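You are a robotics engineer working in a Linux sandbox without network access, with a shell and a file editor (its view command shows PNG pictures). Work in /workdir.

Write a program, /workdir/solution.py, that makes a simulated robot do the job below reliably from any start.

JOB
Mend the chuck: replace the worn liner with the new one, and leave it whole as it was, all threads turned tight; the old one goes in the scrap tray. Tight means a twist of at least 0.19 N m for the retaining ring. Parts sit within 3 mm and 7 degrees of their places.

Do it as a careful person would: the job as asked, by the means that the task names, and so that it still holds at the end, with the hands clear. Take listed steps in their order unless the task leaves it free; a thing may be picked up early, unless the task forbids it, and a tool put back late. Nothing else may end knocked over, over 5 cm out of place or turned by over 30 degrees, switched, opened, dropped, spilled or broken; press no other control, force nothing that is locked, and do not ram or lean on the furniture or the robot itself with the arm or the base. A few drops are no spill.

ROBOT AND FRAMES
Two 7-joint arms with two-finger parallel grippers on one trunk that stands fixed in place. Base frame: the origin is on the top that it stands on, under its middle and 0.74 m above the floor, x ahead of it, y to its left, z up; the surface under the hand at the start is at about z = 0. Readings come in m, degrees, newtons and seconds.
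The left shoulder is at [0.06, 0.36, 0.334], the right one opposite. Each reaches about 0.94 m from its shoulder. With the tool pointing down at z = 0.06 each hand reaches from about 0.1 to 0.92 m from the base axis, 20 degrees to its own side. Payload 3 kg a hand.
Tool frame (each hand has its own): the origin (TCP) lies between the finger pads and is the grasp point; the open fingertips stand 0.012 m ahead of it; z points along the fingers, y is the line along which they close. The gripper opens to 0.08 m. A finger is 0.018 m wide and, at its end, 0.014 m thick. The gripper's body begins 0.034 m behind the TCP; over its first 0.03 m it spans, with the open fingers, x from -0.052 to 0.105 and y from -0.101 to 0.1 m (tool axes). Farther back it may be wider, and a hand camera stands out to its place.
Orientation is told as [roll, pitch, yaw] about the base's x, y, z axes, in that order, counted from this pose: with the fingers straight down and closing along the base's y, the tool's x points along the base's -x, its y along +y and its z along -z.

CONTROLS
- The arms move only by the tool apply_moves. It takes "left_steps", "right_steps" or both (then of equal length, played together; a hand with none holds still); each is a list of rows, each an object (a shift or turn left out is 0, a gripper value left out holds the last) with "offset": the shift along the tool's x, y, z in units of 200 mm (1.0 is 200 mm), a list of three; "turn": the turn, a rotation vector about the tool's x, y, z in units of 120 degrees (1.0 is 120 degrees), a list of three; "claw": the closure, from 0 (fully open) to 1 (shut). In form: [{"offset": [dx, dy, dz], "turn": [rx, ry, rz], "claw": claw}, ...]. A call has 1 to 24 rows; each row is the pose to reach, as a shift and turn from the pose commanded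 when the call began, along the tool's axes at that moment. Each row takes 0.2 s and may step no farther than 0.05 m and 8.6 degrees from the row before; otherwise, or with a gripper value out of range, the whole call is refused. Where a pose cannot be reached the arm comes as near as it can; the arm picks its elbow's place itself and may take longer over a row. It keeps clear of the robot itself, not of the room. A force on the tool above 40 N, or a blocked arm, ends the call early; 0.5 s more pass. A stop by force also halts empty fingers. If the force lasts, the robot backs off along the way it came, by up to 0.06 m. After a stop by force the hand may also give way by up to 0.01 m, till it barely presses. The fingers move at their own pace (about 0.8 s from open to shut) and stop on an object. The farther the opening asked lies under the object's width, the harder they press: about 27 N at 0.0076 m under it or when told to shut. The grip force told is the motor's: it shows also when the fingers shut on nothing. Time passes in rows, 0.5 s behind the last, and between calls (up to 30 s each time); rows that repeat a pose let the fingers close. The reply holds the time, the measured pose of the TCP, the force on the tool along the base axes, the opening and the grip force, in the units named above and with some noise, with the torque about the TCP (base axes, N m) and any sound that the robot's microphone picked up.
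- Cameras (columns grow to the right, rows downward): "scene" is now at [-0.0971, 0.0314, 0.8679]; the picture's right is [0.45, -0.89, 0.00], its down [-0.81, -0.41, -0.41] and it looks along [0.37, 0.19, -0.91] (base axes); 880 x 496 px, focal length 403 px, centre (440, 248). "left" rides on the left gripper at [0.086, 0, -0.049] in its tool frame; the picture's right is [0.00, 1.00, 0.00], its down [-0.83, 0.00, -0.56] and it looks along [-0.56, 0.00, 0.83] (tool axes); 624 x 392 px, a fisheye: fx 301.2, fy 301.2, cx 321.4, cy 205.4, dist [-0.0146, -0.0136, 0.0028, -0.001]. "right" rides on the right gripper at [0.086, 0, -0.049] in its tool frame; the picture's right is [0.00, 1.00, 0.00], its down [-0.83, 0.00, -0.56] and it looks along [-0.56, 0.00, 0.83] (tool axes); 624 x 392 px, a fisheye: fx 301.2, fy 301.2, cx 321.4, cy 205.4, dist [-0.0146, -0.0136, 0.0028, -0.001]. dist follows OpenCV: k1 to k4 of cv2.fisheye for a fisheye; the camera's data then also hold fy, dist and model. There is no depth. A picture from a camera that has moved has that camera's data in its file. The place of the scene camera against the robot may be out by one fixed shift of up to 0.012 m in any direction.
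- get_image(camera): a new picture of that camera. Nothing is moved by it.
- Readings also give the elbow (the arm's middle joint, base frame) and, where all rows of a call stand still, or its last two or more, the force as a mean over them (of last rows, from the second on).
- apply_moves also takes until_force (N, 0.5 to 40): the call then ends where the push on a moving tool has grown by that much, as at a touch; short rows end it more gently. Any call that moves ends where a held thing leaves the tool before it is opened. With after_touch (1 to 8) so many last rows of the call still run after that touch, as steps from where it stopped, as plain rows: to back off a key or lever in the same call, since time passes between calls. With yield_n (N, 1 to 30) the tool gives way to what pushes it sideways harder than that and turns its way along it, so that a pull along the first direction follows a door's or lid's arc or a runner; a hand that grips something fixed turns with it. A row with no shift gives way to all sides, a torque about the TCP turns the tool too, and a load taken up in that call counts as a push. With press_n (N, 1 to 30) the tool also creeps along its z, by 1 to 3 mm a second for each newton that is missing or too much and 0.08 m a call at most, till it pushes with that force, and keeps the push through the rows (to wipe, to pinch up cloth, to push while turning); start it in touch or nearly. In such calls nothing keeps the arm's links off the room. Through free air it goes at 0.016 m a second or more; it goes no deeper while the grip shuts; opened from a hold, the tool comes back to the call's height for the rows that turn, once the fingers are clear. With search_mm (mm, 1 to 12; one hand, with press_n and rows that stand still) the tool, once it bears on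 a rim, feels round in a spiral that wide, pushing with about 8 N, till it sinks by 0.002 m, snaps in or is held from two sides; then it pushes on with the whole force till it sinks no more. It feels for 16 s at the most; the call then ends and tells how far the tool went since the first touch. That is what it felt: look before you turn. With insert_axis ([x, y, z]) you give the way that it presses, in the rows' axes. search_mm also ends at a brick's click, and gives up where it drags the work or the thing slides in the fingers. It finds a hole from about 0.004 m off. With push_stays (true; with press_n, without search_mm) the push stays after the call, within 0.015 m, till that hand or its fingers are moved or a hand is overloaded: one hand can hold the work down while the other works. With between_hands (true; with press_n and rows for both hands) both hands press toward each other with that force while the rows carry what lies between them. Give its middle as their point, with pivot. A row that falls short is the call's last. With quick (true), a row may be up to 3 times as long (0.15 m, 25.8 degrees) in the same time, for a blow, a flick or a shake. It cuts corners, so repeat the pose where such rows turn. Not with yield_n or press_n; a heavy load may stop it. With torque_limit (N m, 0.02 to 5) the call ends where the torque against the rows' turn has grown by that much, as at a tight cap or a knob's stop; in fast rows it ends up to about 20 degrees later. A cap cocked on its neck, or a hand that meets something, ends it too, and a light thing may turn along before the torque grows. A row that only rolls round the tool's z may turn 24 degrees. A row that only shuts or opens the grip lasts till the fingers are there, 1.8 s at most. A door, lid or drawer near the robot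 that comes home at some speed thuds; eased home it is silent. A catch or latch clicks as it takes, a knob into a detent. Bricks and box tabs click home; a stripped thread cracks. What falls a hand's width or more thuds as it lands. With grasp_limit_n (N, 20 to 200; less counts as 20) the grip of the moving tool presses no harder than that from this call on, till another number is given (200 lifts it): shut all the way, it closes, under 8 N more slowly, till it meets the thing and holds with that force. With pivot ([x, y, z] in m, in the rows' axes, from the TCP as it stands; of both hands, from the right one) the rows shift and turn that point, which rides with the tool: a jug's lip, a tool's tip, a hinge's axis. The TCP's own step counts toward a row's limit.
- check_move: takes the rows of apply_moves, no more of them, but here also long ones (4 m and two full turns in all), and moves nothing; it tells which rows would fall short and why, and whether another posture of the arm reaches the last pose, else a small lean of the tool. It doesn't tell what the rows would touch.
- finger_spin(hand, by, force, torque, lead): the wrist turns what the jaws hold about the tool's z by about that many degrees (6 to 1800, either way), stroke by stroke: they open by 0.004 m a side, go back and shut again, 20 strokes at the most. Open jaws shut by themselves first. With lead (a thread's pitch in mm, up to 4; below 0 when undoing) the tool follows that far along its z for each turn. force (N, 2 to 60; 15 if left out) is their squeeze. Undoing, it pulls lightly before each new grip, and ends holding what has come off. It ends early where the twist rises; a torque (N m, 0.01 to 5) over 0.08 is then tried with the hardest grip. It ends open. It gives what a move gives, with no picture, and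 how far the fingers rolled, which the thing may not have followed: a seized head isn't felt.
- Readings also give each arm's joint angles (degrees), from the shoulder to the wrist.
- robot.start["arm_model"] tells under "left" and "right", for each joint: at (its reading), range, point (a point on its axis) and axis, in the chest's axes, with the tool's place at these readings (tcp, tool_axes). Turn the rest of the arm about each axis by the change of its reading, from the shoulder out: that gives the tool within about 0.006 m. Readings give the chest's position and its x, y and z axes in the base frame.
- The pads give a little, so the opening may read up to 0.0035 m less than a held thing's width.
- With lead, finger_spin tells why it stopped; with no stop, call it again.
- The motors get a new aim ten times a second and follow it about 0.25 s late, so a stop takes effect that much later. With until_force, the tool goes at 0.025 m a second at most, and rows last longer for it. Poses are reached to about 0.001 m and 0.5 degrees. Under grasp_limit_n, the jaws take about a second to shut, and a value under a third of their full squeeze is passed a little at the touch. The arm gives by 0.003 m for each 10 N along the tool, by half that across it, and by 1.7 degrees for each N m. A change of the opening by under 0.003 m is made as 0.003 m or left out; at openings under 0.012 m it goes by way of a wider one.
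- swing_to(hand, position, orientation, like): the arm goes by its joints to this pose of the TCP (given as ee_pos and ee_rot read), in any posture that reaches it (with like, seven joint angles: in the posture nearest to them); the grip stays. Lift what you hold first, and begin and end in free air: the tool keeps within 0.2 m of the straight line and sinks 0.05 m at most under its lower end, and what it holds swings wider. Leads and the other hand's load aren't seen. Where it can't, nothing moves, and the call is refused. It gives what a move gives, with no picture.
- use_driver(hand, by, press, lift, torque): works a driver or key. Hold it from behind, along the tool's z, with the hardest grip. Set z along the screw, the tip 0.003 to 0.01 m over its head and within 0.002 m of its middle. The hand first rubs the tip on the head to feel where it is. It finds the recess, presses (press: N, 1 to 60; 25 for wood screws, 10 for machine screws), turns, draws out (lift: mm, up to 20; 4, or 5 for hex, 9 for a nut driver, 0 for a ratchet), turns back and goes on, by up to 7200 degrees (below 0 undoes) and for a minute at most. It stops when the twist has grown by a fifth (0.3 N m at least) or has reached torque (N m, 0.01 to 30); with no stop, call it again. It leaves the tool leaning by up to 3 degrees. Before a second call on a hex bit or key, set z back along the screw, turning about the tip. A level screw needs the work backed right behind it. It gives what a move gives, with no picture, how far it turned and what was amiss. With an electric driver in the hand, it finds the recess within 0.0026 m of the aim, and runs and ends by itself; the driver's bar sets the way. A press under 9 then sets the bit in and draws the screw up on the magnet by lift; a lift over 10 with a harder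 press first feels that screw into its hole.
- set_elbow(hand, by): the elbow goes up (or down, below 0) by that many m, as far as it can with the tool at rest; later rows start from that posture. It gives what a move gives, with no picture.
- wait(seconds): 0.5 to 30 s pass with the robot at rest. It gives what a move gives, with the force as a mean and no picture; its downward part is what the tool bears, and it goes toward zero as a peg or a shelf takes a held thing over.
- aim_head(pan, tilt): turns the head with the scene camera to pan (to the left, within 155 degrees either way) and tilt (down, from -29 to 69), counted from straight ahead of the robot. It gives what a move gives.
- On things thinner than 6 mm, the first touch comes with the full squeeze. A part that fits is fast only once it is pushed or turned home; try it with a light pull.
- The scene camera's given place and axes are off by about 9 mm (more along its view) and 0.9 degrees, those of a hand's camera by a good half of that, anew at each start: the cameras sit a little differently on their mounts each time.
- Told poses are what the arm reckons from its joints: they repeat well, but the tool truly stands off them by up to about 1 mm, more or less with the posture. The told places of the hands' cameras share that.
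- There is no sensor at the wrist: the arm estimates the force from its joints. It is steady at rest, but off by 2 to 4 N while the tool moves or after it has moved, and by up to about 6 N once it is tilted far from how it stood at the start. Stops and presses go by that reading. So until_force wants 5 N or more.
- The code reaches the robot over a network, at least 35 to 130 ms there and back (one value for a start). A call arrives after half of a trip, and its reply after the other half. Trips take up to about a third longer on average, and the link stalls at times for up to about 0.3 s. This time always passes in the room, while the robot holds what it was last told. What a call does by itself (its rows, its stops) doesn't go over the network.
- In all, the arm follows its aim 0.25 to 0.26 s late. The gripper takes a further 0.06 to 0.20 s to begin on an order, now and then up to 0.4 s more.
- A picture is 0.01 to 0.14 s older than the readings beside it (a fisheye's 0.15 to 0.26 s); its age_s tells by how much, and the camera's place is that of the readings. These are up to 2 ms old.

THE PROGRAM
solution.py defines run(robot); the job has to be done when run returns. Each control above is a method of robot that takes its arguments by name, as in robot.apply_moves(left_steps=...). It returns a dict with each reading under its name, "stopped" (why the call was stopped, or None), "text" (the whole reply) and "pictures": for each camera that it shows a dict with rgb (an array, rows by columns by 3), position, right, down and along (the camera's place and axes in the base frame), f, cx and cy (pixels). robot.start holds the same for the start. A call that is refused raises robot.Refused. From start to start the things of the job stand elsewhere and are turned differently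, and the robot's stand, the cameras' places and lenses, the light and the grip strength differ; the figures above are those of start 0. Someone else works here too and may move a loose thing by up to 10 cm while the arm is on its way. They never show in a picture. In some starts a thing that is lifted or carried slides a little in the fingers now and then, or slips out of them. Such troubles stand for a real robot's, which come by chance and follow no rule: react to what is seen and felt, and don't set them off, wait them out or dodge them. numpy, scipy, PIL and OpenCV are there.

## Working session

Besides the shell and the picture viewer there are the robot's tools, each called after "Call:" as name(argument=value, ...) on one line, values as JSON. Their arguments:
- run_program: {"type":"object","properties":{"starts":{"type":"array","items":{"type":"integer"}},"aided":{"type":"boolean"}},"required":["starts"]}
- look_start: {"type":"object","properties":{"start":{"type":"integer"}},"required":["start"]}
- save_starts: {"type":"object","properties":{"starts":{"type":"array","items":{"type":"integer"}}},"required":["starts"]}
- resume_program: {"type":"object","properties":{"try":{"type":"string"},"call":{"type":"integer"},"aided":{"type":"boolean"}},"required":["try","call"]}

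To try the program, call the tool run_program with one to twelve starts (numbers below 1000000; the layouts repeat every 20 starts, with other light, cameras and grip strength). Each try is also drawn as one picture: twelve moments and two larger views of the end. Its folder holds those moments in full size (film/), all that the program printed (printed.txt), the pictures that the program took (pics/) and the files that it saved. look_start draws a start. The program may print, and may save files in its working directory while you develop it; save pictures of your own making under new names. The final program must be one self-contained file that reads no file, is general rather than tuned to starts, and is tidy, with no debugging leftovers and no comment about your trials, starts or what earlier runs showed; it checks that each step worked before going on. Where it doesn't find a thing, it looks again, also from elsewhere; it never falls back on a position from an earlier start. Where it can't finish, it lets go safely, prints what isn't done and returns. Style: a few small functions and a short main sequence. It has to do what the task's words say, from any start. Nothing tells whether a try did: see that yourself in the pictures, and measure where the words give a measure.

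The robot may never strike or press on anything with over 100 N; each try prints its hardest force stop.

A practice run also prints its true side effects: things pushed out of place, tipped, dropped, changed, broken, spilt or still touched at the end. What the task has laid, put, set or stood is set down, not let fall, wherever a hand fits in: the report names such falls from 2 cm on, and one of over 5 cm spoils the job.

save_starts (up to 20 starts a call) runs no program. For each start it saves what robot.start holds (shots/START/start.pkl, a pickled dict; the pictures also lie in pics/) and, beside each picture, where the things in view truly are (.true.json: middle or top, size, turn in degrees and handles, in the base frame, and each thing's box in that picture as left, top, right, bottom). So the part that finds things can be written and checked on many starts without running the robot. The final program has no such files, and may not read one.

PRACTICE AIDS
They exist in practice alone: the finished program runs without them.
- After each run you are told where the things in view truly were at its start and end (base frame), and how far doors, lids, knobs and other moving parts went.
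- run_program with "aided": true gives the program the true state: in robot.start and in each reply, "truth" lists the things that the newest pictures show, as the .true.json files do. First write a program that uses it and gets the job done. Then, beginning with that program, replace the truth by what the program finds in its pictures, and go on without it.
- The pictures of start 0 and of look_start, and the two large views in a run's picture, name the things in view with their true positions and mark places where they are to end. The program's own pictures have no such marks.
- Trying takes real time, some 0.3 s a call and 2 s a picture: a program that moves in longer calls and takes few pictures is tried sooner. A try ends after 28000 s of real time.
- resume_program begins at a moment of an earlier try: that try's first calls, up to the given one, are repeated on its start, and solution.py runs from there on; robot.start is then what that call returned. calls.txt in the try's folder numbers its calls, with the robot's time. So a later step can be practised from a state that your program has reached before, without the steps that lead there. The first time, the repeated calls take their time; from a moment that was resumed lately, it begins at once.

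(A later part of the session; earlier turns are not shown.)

View /workdir/runs/023_start4/film.png

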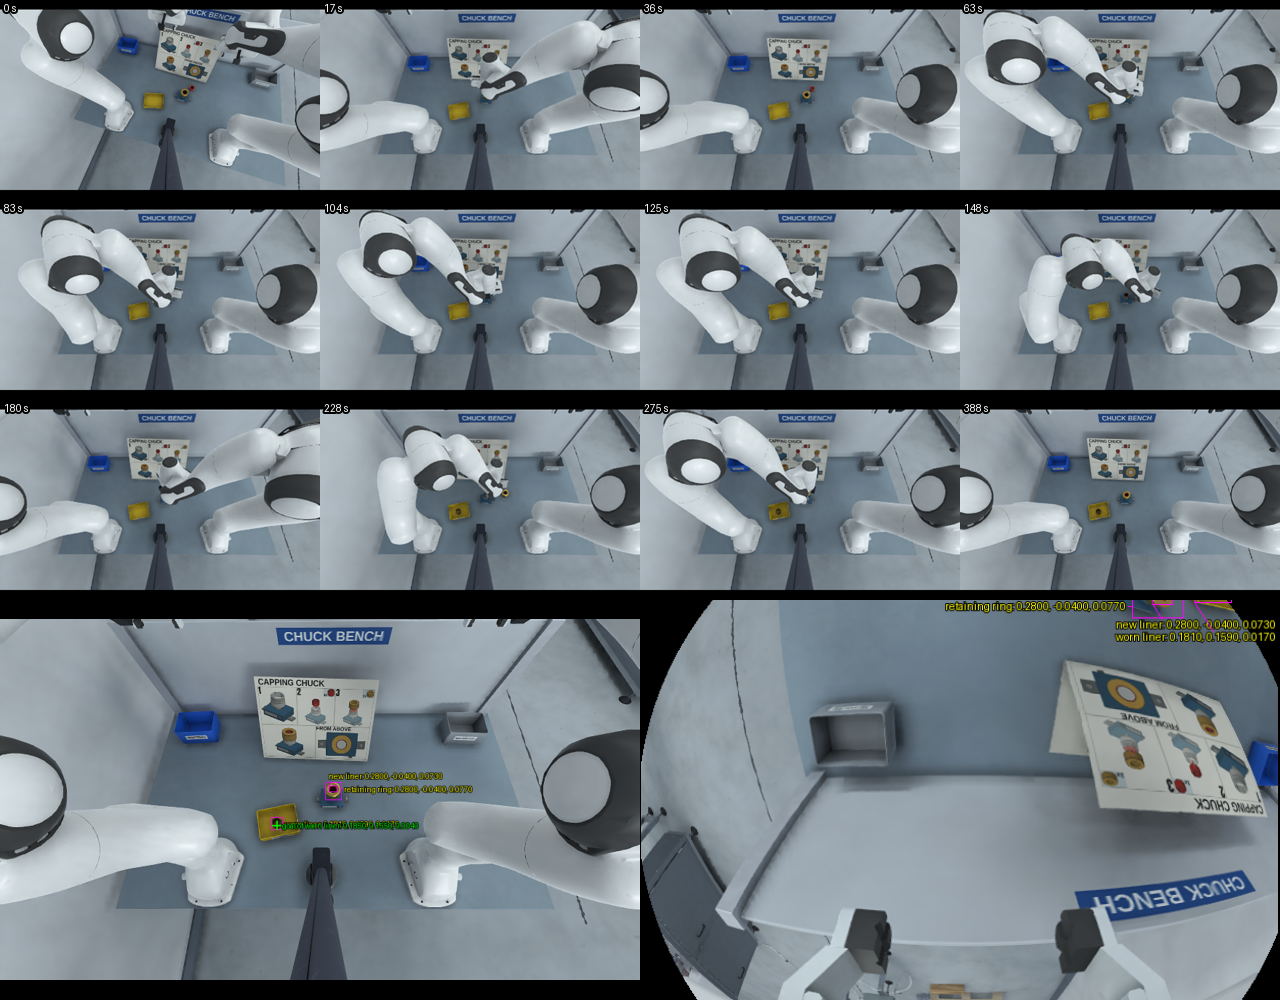

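Call:
run_program(starts=[0,1,5,7,10,13,17,19], aided=true)

```text
start 0: the program ran to its end; ended at 399 s after 182 calls; force stops 0; side effects: none; picture: runs/024_start0/film.png
truly, at the start (base frame, m): new liner middle [0.175, 0.049, 0.013], turned 94.0 degrees; retaining ring middle [0.33, 0.06, 0.077], turned -90.0 degrees; worn liner middle [0.33, 0.06, 0.073], turned -90.0 degrees; scrap tray top [0.304, 0.319, 0.004], turned -53.0 degrees; leaflet middle [0.555, 0.04, 0.133], turned -97.0 degrees; waiting bin middle [0.64, 0.61, 0.038], turned -87.0 degrees; scrap tray middle [0.304, 0.319, 0.014], turned -53.0 degrees
truly, at the end (base frame, m): new liner middle [0.33, 0.06, 0.073], turned 90.0 degrees; retaining ring middle [0.33, 0.06, 0.077], turned 21.0 degrees; worn liner middle [0.301, 0.321, 0.017], turned -58.0 degrees; scrap tray top [0.304, 0.319, 0.004], turned -53.0 degrees
screw_ring_on: the ring slipped out of the fingers @146
the chuck is mended @182

start 1: the program ran to its end; ended at 199 s after 111 calls; force stops 0; side effects: pressed on wallx- with the arm or base; picture: runs/024_start1/film.png
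truly, at the start (base frame, m): new liner middle [0.231, -0.244, 0.013], turned 7.0 degrees; retaining ring middle [0.18, -0.04, 0.077], turned -90.0 degrees; worn liner middle [0.18, -0.04, 0.073], turned -90.0 degrees; scrap tray top [0.177, 0.135, 0.004], turned -61.0 degrees; serviced bin middle [0.482, -0.58, 0.038], turned -92.0 degrees; leaflet middle [0.448, 0.053, 0.133], turned -91.0 degrees
truly, at the end (base frame, m): new liner middle [0.231, -0.244, 0.013], turned 7.0 degrees; retaining ring middle [0.277, -0.136, 0.015], turned -59.0 degrees; worn liner middle [0.18, -0.04, 0.073], turned -90.0 degrees; scrap tray top [0.177, 0.135, 0.004], turned -61.0 degrees
scrap_worn_liner: the left hand was held up: stopped in row 17 (left hand): the arm was blocked (forearm on something outside); the commanded pose is now the measured one @93
scrap_worn_liner: the left hand was held up: stopped in row 2 (left hand): the arm was blocked (forearm on something outside); the commanded pose is now the measured one @96
scrap_worn_liner: the left hand was held up: stopped in row 2 (left hand): the arm was blocked (forearm on something outside); the commanded pose is now the measured one @99
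scrap_worn_liner: the left hand was held up: stopped in row 2 (left hand): the arm was blocked (forearm on something outside); the commanded pose is now the measured one @102
scrap_worn_liner: the left hand was held up: stopped in row 2 (left hand): the arm was blocked (forearm on something outside); the commanded pose is now the measured one @105
scrap_worn_liner: the left hand was held up: stopped in row 3 (left hand): the arm was blocked (forearm on something outside); the commanded pose is now the measured one @108
not done: scrap_worn_liner, fit_new_liner, screw_ring_on @111

start 5: the program ran to its end; ended at 363 s after 167 calls; force stops 0; side effects: none; picture: runs/024_start5/film.png
truly, at the start (base frame, m): new liner middle [0.326, -0.04, 0.013], turned 93.0 degrees; retaining ring middle [0.28, -0.14, 0.077], turned -90.0 degrees; worn liner middle [0.28, -0.14, 0.073], turned -90.0 degrees; scrap tray top [0.13, -0.102, 0.004], turned -103.0 degrees; leaflet middle [0.526, -0.238, 0.133], turned -109.0 degrees; serviced bin middle [0.582, -0.68, 0.038], turned -92.0 degrees
truly, at the end (base frame, m): new liner middle [0.28, -0.14, 0.073], turned 91.0 degrees; retaining ring middle [0.28, -0.14, 0.077], turned -134.0 degrees; worn liner middle [0.127, -0.103, 0.017], turned -119.0 degrees; scrap tray top [0.13, -0.102, 0.004], turned -103.0 degrees
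the chuck is mended @167

start 7: the program ran to its end; ended at 405 s after 180 calls; force stops 0; side effects: none; picture: runs/024_start7/film.png
truly, at the start (base frame, m): new liner middle [0.142, -0.226, 0.013], turned 89.0 degrees; retaining ring middle [0.23, -0.09, 0.077], turned -90.0 degrees; worn liner middle [0.23, -0.09, 0.073], turned -90.0 degrees; scrap tray top [0.255, 0.143, 0.004], turned -114.0 degrees; leaflet middle [0.456, -0.214, 0.133], turned -86.0 degrees; serviced bin middle [0.532, -0.63, 0.038], turned -92.0 degrees
truly, at the end (base frame, m): new liner middle [0.23, -0.09, 0.073], turned 90.0 degrees; retaining ring middle [0.23, -0.09, 0.077], turned 30.0 degrees; worn liner middle [0.25, 0.143, 0.017], turned -59.0 degrees; scrap tray top [0.255, 0.143, 0.004], turned -114.0 degrees
the chuck is mended @180

start 10: the program ran to its end; ended at 371 s after 174 calls; force stops 0; side effects: none; picture: runs/024_start10/film.png
truly, at the start (base frame, m): new liner middle [0.416, -0.13, 0.013], turned -176.0 degrees; retaining ring middle [0.33, -0.14, 0.077], turned -90.0 degrees; worn liner middle [0.33, -0.14, 0.073], turned -90.0 degrees; scrap tray top [0.332, 0.083, 0.004], turned -65.0 degrees; leaflet middle [0.579, -0.18, 0.133], turned -90.0 degrees; scrap tray middle [0.332, 0.083, 0.014], turned -65.0 degrees; serviced bin middle [0.632, -0.68, 0.038], turned -92.0 degrees; waiting bin middle [0.64, 0.41, 0.038], turned -87.0 degrees
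truly, at the end (base frame, m): new liner middle [0.33, -0.14, 0.073], turned 151.0 degrees; retaining ring middle [0.33, -0.14, 0.077], turned 76.0 degrees; worn liner middle [0.334, 0.089, 0.017], turned -90.0 degrees; scrap tray top [0.333, 0.083, 0.004], turned -65.0 degrees
the chuck is mended @174

start 13: the program ran to its end; ended at 389 s after 175 calls; force stops 0; side effects: none; picture: runs/024_start13/film.png
truly, at the start (base frame, m): new liner middle [0.301, 0.033, 0.013], turned 59.0 degrees; retaining ring middle [0.23, -0.04, 0.077], turned -90.0 degrees; worn liner middle [0.23, -0.04, 0.073], turned -90.0 degrees; scrap tray top [0.209, 0.212, 0.004], turned -73.0 degrees; leaflet middle [0.497, -0.006, 0.133], turned -105.0 degrees; waiting bin middle [0.54, 0.51, 0.038], turned -87.0 degrees
truly, at the end (base frame, m): new liner middle [0.23, -0.04, 0.073], turned 89.0 degrees; retaining ring middle [0.23, -0.04, 0.077], turned -178.0 degrees; worn liner middle [0.203, 0.22, 0.017], turned -30.0 degrees; scrap tray top [0.209, 0.213, 0.004], turned -73.0 degrees
the chuck is mended @175

start 17: the program ran to its end; ended at 425 s after 572 calls; force stops 0; side effects: none; picture: runs/024_start17/film.png
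truly, at the start (base frame, m): new liner middle [0.133, -0.25, 0.013], turned -10.0 degrees; retaining ring middle [0.23, 0.01, 0.077], turned -90.0 degrees; worn liner middle [0.23, 0.01, 0.073], turned -90.0 degrees; scrap tray top [0.221, 0.216, 0.004], turned -102.0 degrees; leaflet middle [0.479, -0.013, 0.133], turned -70.0 degrees; waiting bin middle [0.54, 0.56, 0.038], turned -87.0 degrees
truly, at the end (base frame, m): new liner middle [0.133, -0.25, 0.013], turned -10.0 degrees; retaining ring middle [0.184, 0.111, 0.015], turned -20.0 degrees; worn liner middle [0.222, 0.219, 0.017], turned -90.0 degrees; scrap tray top [0.222, 0.217, 0.004], turned -102.0 degrees
fit_new_liner: neither hand can get at the new liner @184
fit_new_liner: neither hand can get at the new liner @261
fit_new_liner: neither hand can get at the new liner @338
fit_new_liner: neither hand can get at the new liner @415
fit_new_liner: neither hand can get at the new liner @492
fit_new_liner: neither hand can get at the new liner @569
not done: fit_new_liner, screw_ring_on @572

start 19: the program ran to its end; ended at 377 s after 172 calls; force stops 0; side effects: none; picture: runs/024_start19/film.png
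truly, at the start (base frame, m): new liner middle [0.215, -0.297, 0.013], turned 53.0 degrees; retaining ring middle [0.28, -0.09, 0.077], turned -90.0 degrees; worn liner middle [0.28, -0.09, 0.073], turned -90.0 degrees; scrap tray top [0.155, 0.015, 0.004], turned -104.0 degrees; leaflet middle [0.521, -0.054, 0.133], turned -99.0 degrees; serviced bin middle [0.582, -0.63, 0.038], turned -92.0 degrees
truly, at the end (base frame, m): new liner middle [0.28, -0.09, 0.073], turned 90.0 degrees; retaining ring middle [0.28, -0.09, 0.077], turned -117.0 degrees; worn liner middle [0.153, 0.017, 0.017], turned -120.0 degrees; scrap tray top [0.155, 0.016, 0.004], turned -104.0 degrees
the chuck is mended @172
```

```bash
cd /workdir
python3 dev/sum.py '024*' | grep -v "^    look"; grep -E "^(8[5-9]|9[0-3]) " runs/024_start1/log.txt | cut -c1-190
```

```text
start0 spin 1080.0? 1.0T 1.0T | hard | search 123s | flange 1.60 0.92 0.82 1.01 0.83 | chk 26
start1 spin | hard 93R ##R 94R 96R ##R 99R ##R 102R ##R 105R ##R 108R ##R | search | flange 2.50 | chk 16
start5 spin 1032.0T 1.0T | hard | search | flange 2.46 2.14 1.07 | chk 24
start7 spin 1042.0T 2.0T | hard | search 137s | flange 2.37 2.29 1.12 | chk 24
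start10 spin 1032.0T 1.0T | hard | search | flange 2.27 0.02 2.06 1.10 | chk 24
start13 spin 1042.0T 1.0T | hard | search 131s 157s | flange 2.32 2.29 1.58 | chk 24
start17 spin | hard | search | flange 1.81 2.01 | chk 410
start19 spin 1042.0T 1.0T | hard | search 154- | flange 2.45 -0.37 -0.37 0.21 2.32 1.01 | chk 27
85 get_i r {'camera': 'left'} new[0.231, -0.244, 0.013] y7.0 t0 ret[0.277, -0.136, 0.015] y-59.0 t0 wor[0.18, -0.04, 0.073] y-90.0 t0
86 check l  n16 d[0. 0. 0.] w[  -0.   -0. -110.]  every row is in reach
87 apply l  n16 d[0. 0. 0.] w[  -0.   -0. -110.]  | t166 [0.18, -0.0405, 0.1493] [0.3, 0.1, -117.8] op 0.0754 F[0 1 0] q[-41   4 113 153  -9  29 -38] 
88 get_i r {'camera': 'left'} new[0.231, -0.244, 0.013] y7.0 t0 ret[0.277, -0.136, 0.015] y-59.0 t0 wor[0.18, -0.04, 0.073] y-90.0 t0
89 check l  n16 d[0. 0. 0.] w[  -0.   -0. -110.]  every row is in reach
90 apply l  n16 d[0. 0. 0.] w[  -0.   -0. -110.]  | t170 [0.1806, -0.04, 0.149] [-0.1, -0.2, -7.8] op 0.0754 F[ 0  0 -1] q[-50   4 122 153  -6  29  70] 
91 get_i r {'camera': 'left'} new[0.231, -0.244, 0.013] y7.0 t0 ret[0.277, -0.136, 0.015] y-59.0 t0 wor[0.18, -0.04, 0.073] y-90.0 t0
92 apply l  n12 d[   0.    0. -350.] w[0. 0. 0.]  | t174 [0.179, -0.0393, 0.4999] [-0.1, -0.1, -7.9] op 0.0754 F[1 1 1] q[-60  33 146 119 -18  88  82] 
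93 apply l  n17 d[-239.1  439.3  -20. ] w[ 0.  0. -8.]  | t180 [0.4763, 0.3572, 0.5229] [-0.1, -0.3, 0.3] op 0.0754 F[-1  3 -2] q[-90  60 132 112 -44 110  43] the left forearm leant on somet
```

```bash
cd /workdir && awk '$1>=105 && $1<=185' runs/024_start17/log.txt | grep -E "^[0-9]+ (apply|get_i)" | cut -c1-170 | tail -12; awk '$1>=125 && $1<=185' runs/024_start17/log.txt | grep -E " check l" | sed -E 's/row [0-9, ]+\(//' | cut -c1-200 | tail -14; grep "LOOK new" runs/024_start17/log.txt | head -4
```

```text
108 apply r  n13 d[   0.    0. -380.] w[0. 0. 0.]  | t192 [0.2211, 0.2189, 0.4997] [0.0, -0.1, 119.4] op 0.0592 F[2 2 0] q[ 80   8  -6  84   1  88 -46] 
109 apply r  n20 d[573.6  53.5 -18.2] w[  0.   0. 109.]  | t197 [0.4562, -0.3078, 0.5179] [0.3, 0.1, 10.7] op 0.0592 F[1 2 1] q[ 48 -33 -29 118 -15  91  12] 
110 apply r  n2 d[-13.2 -56.1  -1.8] w[ 0.  0. 11.]  | t198 [0.4795, -0.3601, 0.5196] [0.3, 0.2, 0.1] op 0.0592 F[2 2 0] q[ 44 -30 -32 115 -15  91  15] 
111 apply l  n17 d[ 220.5 -400.2  190. ] w[  0.   0. 109.]  | t202 [0.2599, -0.0417, 0.3315] [0.0, 0.0, -108.6] op 0.0800 F[ 1 -1 -1] q[ 57 -17   6 137   2  60 -47] 
113 apply l  n20 d[-206.9  -49.   210. ] w[ 0.  0. 17.]  | t206 [0.1478, -0.2227, 0.1211] [-0.3, 0.0, -125.3] op 0.0800 F[ 1 -2 -2] q[ 69  25  12 119  -8  37 -38] 
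114 apply l  n3 d[-35.4   2.4   0. ] w[0. 0. 3.]  | t208 [0.1294, -0.2527, 0.1215] [-0.2, -0.1, -128.2] op 0.0800 F[ 0 -1 -1] q[ 71  29  13 112 -10  40 -38] 
115 get_i r {'camera': 'left'} new[0.133, -0.25, 0.013] y-10.0 t0 ret[0.184, 0.111, 0.015] y-20.0 t0 wor[0.222, 0.219, 0.017] y-90.0 t0
151 apply l  n13 d[   0.    0. -380.] w[0. 0. 0.]  | t215 [0.1299, -0.2524, 0.5022] [-0.2, -0.2, -128.2] op 0.0800 F[ 2 -2  0] q[ 66  12  20  78  -4  90 -42] 
152 apply l  n20 d[580.6 -88.7 -16.7] w[  -0.   -0. -107.]  | t220 [0.4219, 0.2579, 0.5168] [-0.2, 0.3, -21.5] op 0.0800 F[ 1 -2 -1] q[ 32 -33 -12 122  -6  90   1] 
153 apply l  n4 d[-17.3 116.2  -3.3] w[  0.   0. -21.]  | t221 [0.4802, 0.3598, 0.5203] [0.0, 0.2, 0.0] op 0.0800 F[ 2 -1 -1] q[ 26 -26 -20 116  -8  89   8] 
154 apply r  n18 d[220.5 419.8 190. ] w[  -0.   -0. -110.]  | t225 [0.2588, 0.0599, 0.3301] [0.1, 0.2, 109.9] op 0.0592 F[0 3 0] q[ 86 -15 -20 134  -6  60 -40] 
185 apply r  n1 d[0 0 0] w[0 0 0] claw 0.03 | t230 [0.2589, 0.0596, 0.33] [0.1, 0.1, 109.6] op 0.0783 F[0 3 0] q[ 86 -15 -20 134  -6  60 -40] 
137 check l  n13 d[ 3.7  3.  97. ] w[  8. -27.  30.]  left hand would fall short: row 1: the arm would meet the robot's body; short by 0.
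138 check l  n20 d[ 3.7  3.  97. ] w[-22. -22. -87.]  left hand would fall short: row 1: the arm would meet t
139 check l  n20 d[ 3.7  3.  97. ] w[ 22. -22.  89.]  left hand would fall short: row 1: the arm would meet t
140 check l  n14 d[ 3.7  3.  97. ] w[ -36.  -10. -145.]  left hand would fall short: row 1: the arm would meet the robot's body; short b
141 check l  n13 d[ 3.7  3.  97. ] w[  8.  29. -29.]  left hand would fall short: row 1: the arm would meet the robot's body; short by 0.
142 check l  n13 d[ 3.7  3.  97. ] w[-8. 29. 30.]  left hand would fall short: row 1: the arm would meet the robot's body; short by 0.
143 check l  n20 d[ 3.7  3.  97. ] w[ 23.  24. -87.]  left hand would fall short: row 1: the arm would meet t
144 check l  n21 d[ 3.7  3.  97. ] w[-24.  23.  89.]  left hand would fall short: row 1: the arm would me
145 check l  n14 d[ 3.7  3.  97. ] w[  39.   11. -145.]  left hand would fall short: row 1: the arm would meet the robot's body; short b
146 check l  n15 d[ 3.7  3.  97. ] w[ 11.  44. -28.]  left hand would fall short: row 1: the arm would meet the robot's body; sho
147 check l  n15 d[ 3.7  3.  97. ] w[-12.  44.  29.]  left hand would fall short: row 1: the arm would meet the robot's body; sho
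148 check l  n22 d[ 3.7  3.  97. ] w[ 35.  35. -84.]  left hand would fall short: row 1: the arm woul
149 check l  n22 d[ 3.7  3.  97. ] w[-35.  35.  86.]  left hand would fall short: row 1: the arm woul
150 check l  n15 d[ 3.7  3.  97. ] w[  58.   16. -139.]  left hand would fall short: row 1: the arm would meet the robot's body; sho
   LOOK new liner none
   LOOK new liner none
   LOOK new liner none
   LOOK new liner [ 0.1333 -0.25    0.013 ] yaw50.6 lean0 moved 4.7
```

```bash
cd /workdir && cat dev/p1_base.py dev/p2_vision.py
```

```text
"""Mend the capping chuck: ring off, worn liner to the scrap tray, new liner in, ring on and tight."""
import cv2
import numpy as np
from scipy.ndimage import maximum_filter1d
from scipy.optimize import least_squares
from scipy.spatial import ConvexHull
from scipy.spatial.transform import Rotation

UP = np.array([0.0, 0.0, 1.0])
DOWN = np.diag([-1.0, 1.0, -1.0])

# The workpieces, in m. A seat is the height of a part's middle.
CHUCK_STEPS = ((0.026, 0.074), (0.057, 0.030), (0.067, 0.010))  # radius and height of neck, base and tabs
LINER_SEAT, RING_SEAT, RING_UNSCREWED, PITCH = 0.073, 0.0765, 0.0825, 0.002
TRAY_HALF, TRAY_WALL, TRAY_FLOOR = np.array([0.07, 0.055, 0.014]), 0.008, 0.004
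LEAFLET_HALF, LEAFLET_TOP, LEAFLET_SLOPE = 0.21, 0.27, 2.0
TWIST = 0.32  # N m, well over the 0.19 asked for

# How far a fitted pose may stray from its first guess: x, y, z in m, then turns about them in radians.
ON_BENCH = [0.02, 0.02, 1e-6, 1e-6, 1e-6, 1]
ON_CHUCK = [0.001, 0.001, 0.01, 1e-6, 1e-6, 1]
ASKEW = [0.02, 0.02, 0.01, 0.5, 0.5, 1]


class Trouble(Exception):
    """A step did not work out."""


def turn(axes, degrees):
    return Rotation.from_euler(axes, degrees, degrees=True).as_matrix()


def tool(yaw, tilt=0.0):
    """The tool's axes: pointing down, then leant about the line along which the fingers close."""
    return turn("z", yaw) @ DOWN @ turn("y", tilt)


def yaw_of(R):
    return np.degrees(np.arctan2(-R[0, 1], R[1, 1]))


def wrap(degrees):
    return (degrees + 180) % 360 - 180


def at(point, z):
    return np.array([point[0], point[1], z])


def apart(a, b):
    return np.linalg.norm(a[..., :2] - b[..., :2], axis=-1)


def block(*spans, step=0.008):
    """Points that fill a box."""
    ticks = [np.linspace(low, high, int((high - low) / step) + 2) for low, high in spans]
    return np.stack(np.meshgrid(*ticks), -1).reshape(-1, len(spans))


def prism(sides, *rims):
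    angles = (np.arange(sides) + 0.5) * 2 * np.pi / sides
    return np.array([[r * np.cos(a), r * np.sin(a), z] for r, z in rims for a in angles])


class Thing:
    """A loose thing: its colour, the corners of its outline and where it was last seen."""

    def __init__(self, name, colour, corners):
        self.name, self.colour, self.corners = name, colour, corners
        self.half = corners.max(0)
        self.span = 2 * self.half[1] + 0.02
        self.radius = np.sqrt(ConvexHull(corners).area / (4 * np.pi))
        self.p, self.R = None, np.eye(3)

    def outline(self):
        return self.p + self.corners @ self.R.T

    def lean(self):
        return np.degrees(np.arccos(np.clip(self.R[2, 2], -1, 1)))


class View:
    """A picture, as rays and as colours measured against the bench mat."""

    def __init__(self, picture, mount=np.zeros(6)):
        self.picture = picture
        self.position, self.axes = self.pose(mount)
        v, u = np.indices(picture["rgb"].shape[:2])
        self.rays = self.flatten(np.dstack([u, v]))
        logs = np.log(cv2.GaussianBlur(picture["rgb"].astype(np.float32), (0, 0), 0.8) + 6)
        self.table = self.hit(self.rays, np.zeros(3))
        mat = (np.abs(self.table[..., :2] - [0.24, 0]) < [0.16, 0.35]).all(-1) & (logs.sum(-1) > 9)
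        red, self.light, blue = np.moveaxis(logs - np.median(logs[mat] if mat.any() else logs[v > 0], 0), -1, 0)
        a, b = red - self.light, self.light - blue
        yellow = (b > 0.75) & (b > 3.6 * a)
        fringe = cv2.dilate(cv2.erode(yellow.astype(np.uint8), np.ones((3, 3))), np.ones((9, 9))) > 0
        self.colours = {
            "red": (a > 0.5) & (b < 0.45 * a),
            "brown": (a > 0.17) & (a < 0.75) & (b > 0.45 * a) & (b < 1.35 * a) & (self.light < 0),
            "gold": (b > 0.2) & (b > 1.4 * a) & ~fringe,
            "yellow": yellow,
            "cream": (a + b > 0.11) & (b < 0.3) & (self.light > 0.08),
        }

    def pose(self, mount):
        """Place and axes of the camera, corrected by a shift and a turn on its mount."""
        axes = np.array([self.picture[name] for name in ("right", "down", "along")])
        return self.picture["position"] + mount[:3] @ axes, Rotation.from_rotvec(mount[3:]).as_matrix() @ axes

    def flatten(self, pixels):
        """Where the pixels' rays cross the plane one unit ahead of the camera."""
        lens = self.picture
        xy = (pixels - [lens["cx"], lens["cy"]]) / [lens["f"], lens.get("fy", lens["f"])]
        if "dist" not in lens:
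            return xy
        angles = np.linspace(0, 1.35, 300)
        bent = angles * np.polyval([*lens["dist"][::-1], 1], angles ** 2)
        r = np.linalg.norm(xy, axis=-1, keepdims=True) + 1e-9
        return xy / r * np.tan(np.interp(r, bent, angles))

    def hit(self, rays, point, normal=UP):
        ways = rays @ self.axes[:2] + self.axes[2]
        reach = (point - self.position) @ normal / (ways @ normal + 1e-12)
        return self.position + ways * np.where(reach > 0, reach, 99)[..., None]

    def blobs(self, colour):
        mask = self.colours[colour].astype(np.uint8)
        cores = cv2.morphologyEx(mask, cv2.MORPH_OPEN, np.ones((3, 3)))
        mask &= cv2.dilate(cores, np.ones((3, 3)))
        mask = cv2.morphologyEx(mask, cv2.MORPH_CLOSE, np.ones((5, 5)))
        contours = cv2.findContours(mask, cv2.RETR_EXTERNAL, cv2.CHAIN_APPROX_NONE)[0]
        return [c[:, 0] for c in contours if cv2.contourArea(c) > 12]

    def spot(self, thing, z, least=0.65, most=1.45):
        """Place and edge of every blob that has the thing's colour and, at height z, about its size."""
        found = []
        for blob in self.blobs(thing.colour):
            hull = cv2.moments(cv2.convexHull(self.flatten(blob).astype(np.float32)))
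            middle = np.array([hull["m10"], hull["m01"]]) / hull["m00"]
            p = self.hit(middle, z * UP)
            radius = np.sqrt(hull["m00"] / np.pi) * (1 + middle @ middle) ** -0.75 * np.linalg.norm(p - self.position)
            if least < radius / thing.radius < most:
                found.append((p, self.flatten(blob[::len(blob) // 150 + 1])))
        return found

    def silhouette(self, points, mount=None):
        position, axes = (self.position, self.axes) if mount is None else self.pose(mount)
        local = (points - position) @ axes.T
        return ConvexHull(local[:, :2] / np.maximum(local[:, 2:], 0.005))

    def misses(self, edge, points, mount=None):
        """By how many pixels each point of an edge lies outside the silhouette of these points."""
        sides = self.silhouette(points, mount).equations
        outside = (edge @ sides[:, :2].T + sides[:, 2]).max(1) * self.picture["f"]
        return outside / (1 + (edge ** 2).sum(1)) ** 0.75 + 0.5


def fit(sightings, corners, p, R, leeway, sunk=-1.0, calibrate=False):
    """The pose near (p, R) whose silhouette above sunk best follows the edges: (score, p, R, camera's mount)."""
    spread = np.r_[leeway, 0.006, 0.006, 0.015, [0.01] * 3][:12 if calibrate else 6]

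    def pose(x):
        return p + x[:3], Rotation.from_rotvec(x[3:6]).as_matrix() @ R

    def misses(x):
        middle, axes = pose(x)
        points = np.maximum(middle + corners @ axes.T, [-np.inf, -np.inf, sunk])
        return np.concatenate([view.misses(edge, points, x[6:] if calibrate else None) for view, edge in sightings])

    def residuals(u, scale):
        miss = misses(u * spread) / scale
        return np.r_[np.sign(miss) * np.sqrt(np.log1p(miss ** 2)), 2 * u]

    u = np.zeros(len(spread))
    for scale in (8.0, 1.5):
        u = least_squares(residuals, u, args=(scale,), max_nfev=25).x
    return np.mean(np.exp(-(misses(u * spread) / 1.5) ** 2)), *pose(u * spread), (u * spread)[6:]


def flange_side(view, p, R):
    """1 if the ring's flange, a bright face round a dark bore, is at the end that its z points to, else -1."""
    near = np.sign((view.position - p) @ R[:, 2])
    face = p + near * 0.0145 * R[:, 2]
    r = np.linalg.norm(view.hit(view.rays, face, R[:, 2]) - face, axis=-1)
    bore, flange = view.light[r < 0.011], view.light[np.abs(r - 0.0195) < 0.002]
    if min(bore.size, flange.size) < 10:
        return 1
    print("DBG flange %.2f" % (np.percentile(flange, 25) - np.median(bore)), np.round(R[2, 2], 2))
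    return near if np.percentile(flange, 25) - np.median(bore) > 0.4 else -near


def find_leaflet(view):
    """Middle and axes of the leaflet's foot edge; x points behind it."""
    ahead = (np.abs(view.table[..., :2] - [0.6, 0]) < [0.35, 0.6]).all(-1)
    card = cv2.morphologyEx((view.colours["cream"] & ahead).astype(np.uint8), cv2.MORPH_OPEN, np.ones((3, 3)))
    count, labels, sizes, _ = cv2.connectedComponentsWithStats(cv2.dilate(card, np.ones((5, 5))))
    if count < 2:
        raise Trouble("the leaflet is not in sight")
    points = view.table[(labels == 1 + np.argmax(sizes[1:, cv2.CC_STAT_AREA])) & (card > 0)]
    depth = lambda R: np.mean(points @ R[:, 0]) - np.percentile(points @ R[:, 0], 0.2)
    R = min((turn("z", yaw) for yaw in np.arange(-40, 40, 0.5)), key=depth)
    behind, along = (points @ R).T[:2]
    foot = np.percentile(behind, 0.2)
    return R @ [foot, np.mean(np.percentile(along[behind < foot + 0.04], [1, 99])), 0], R
```

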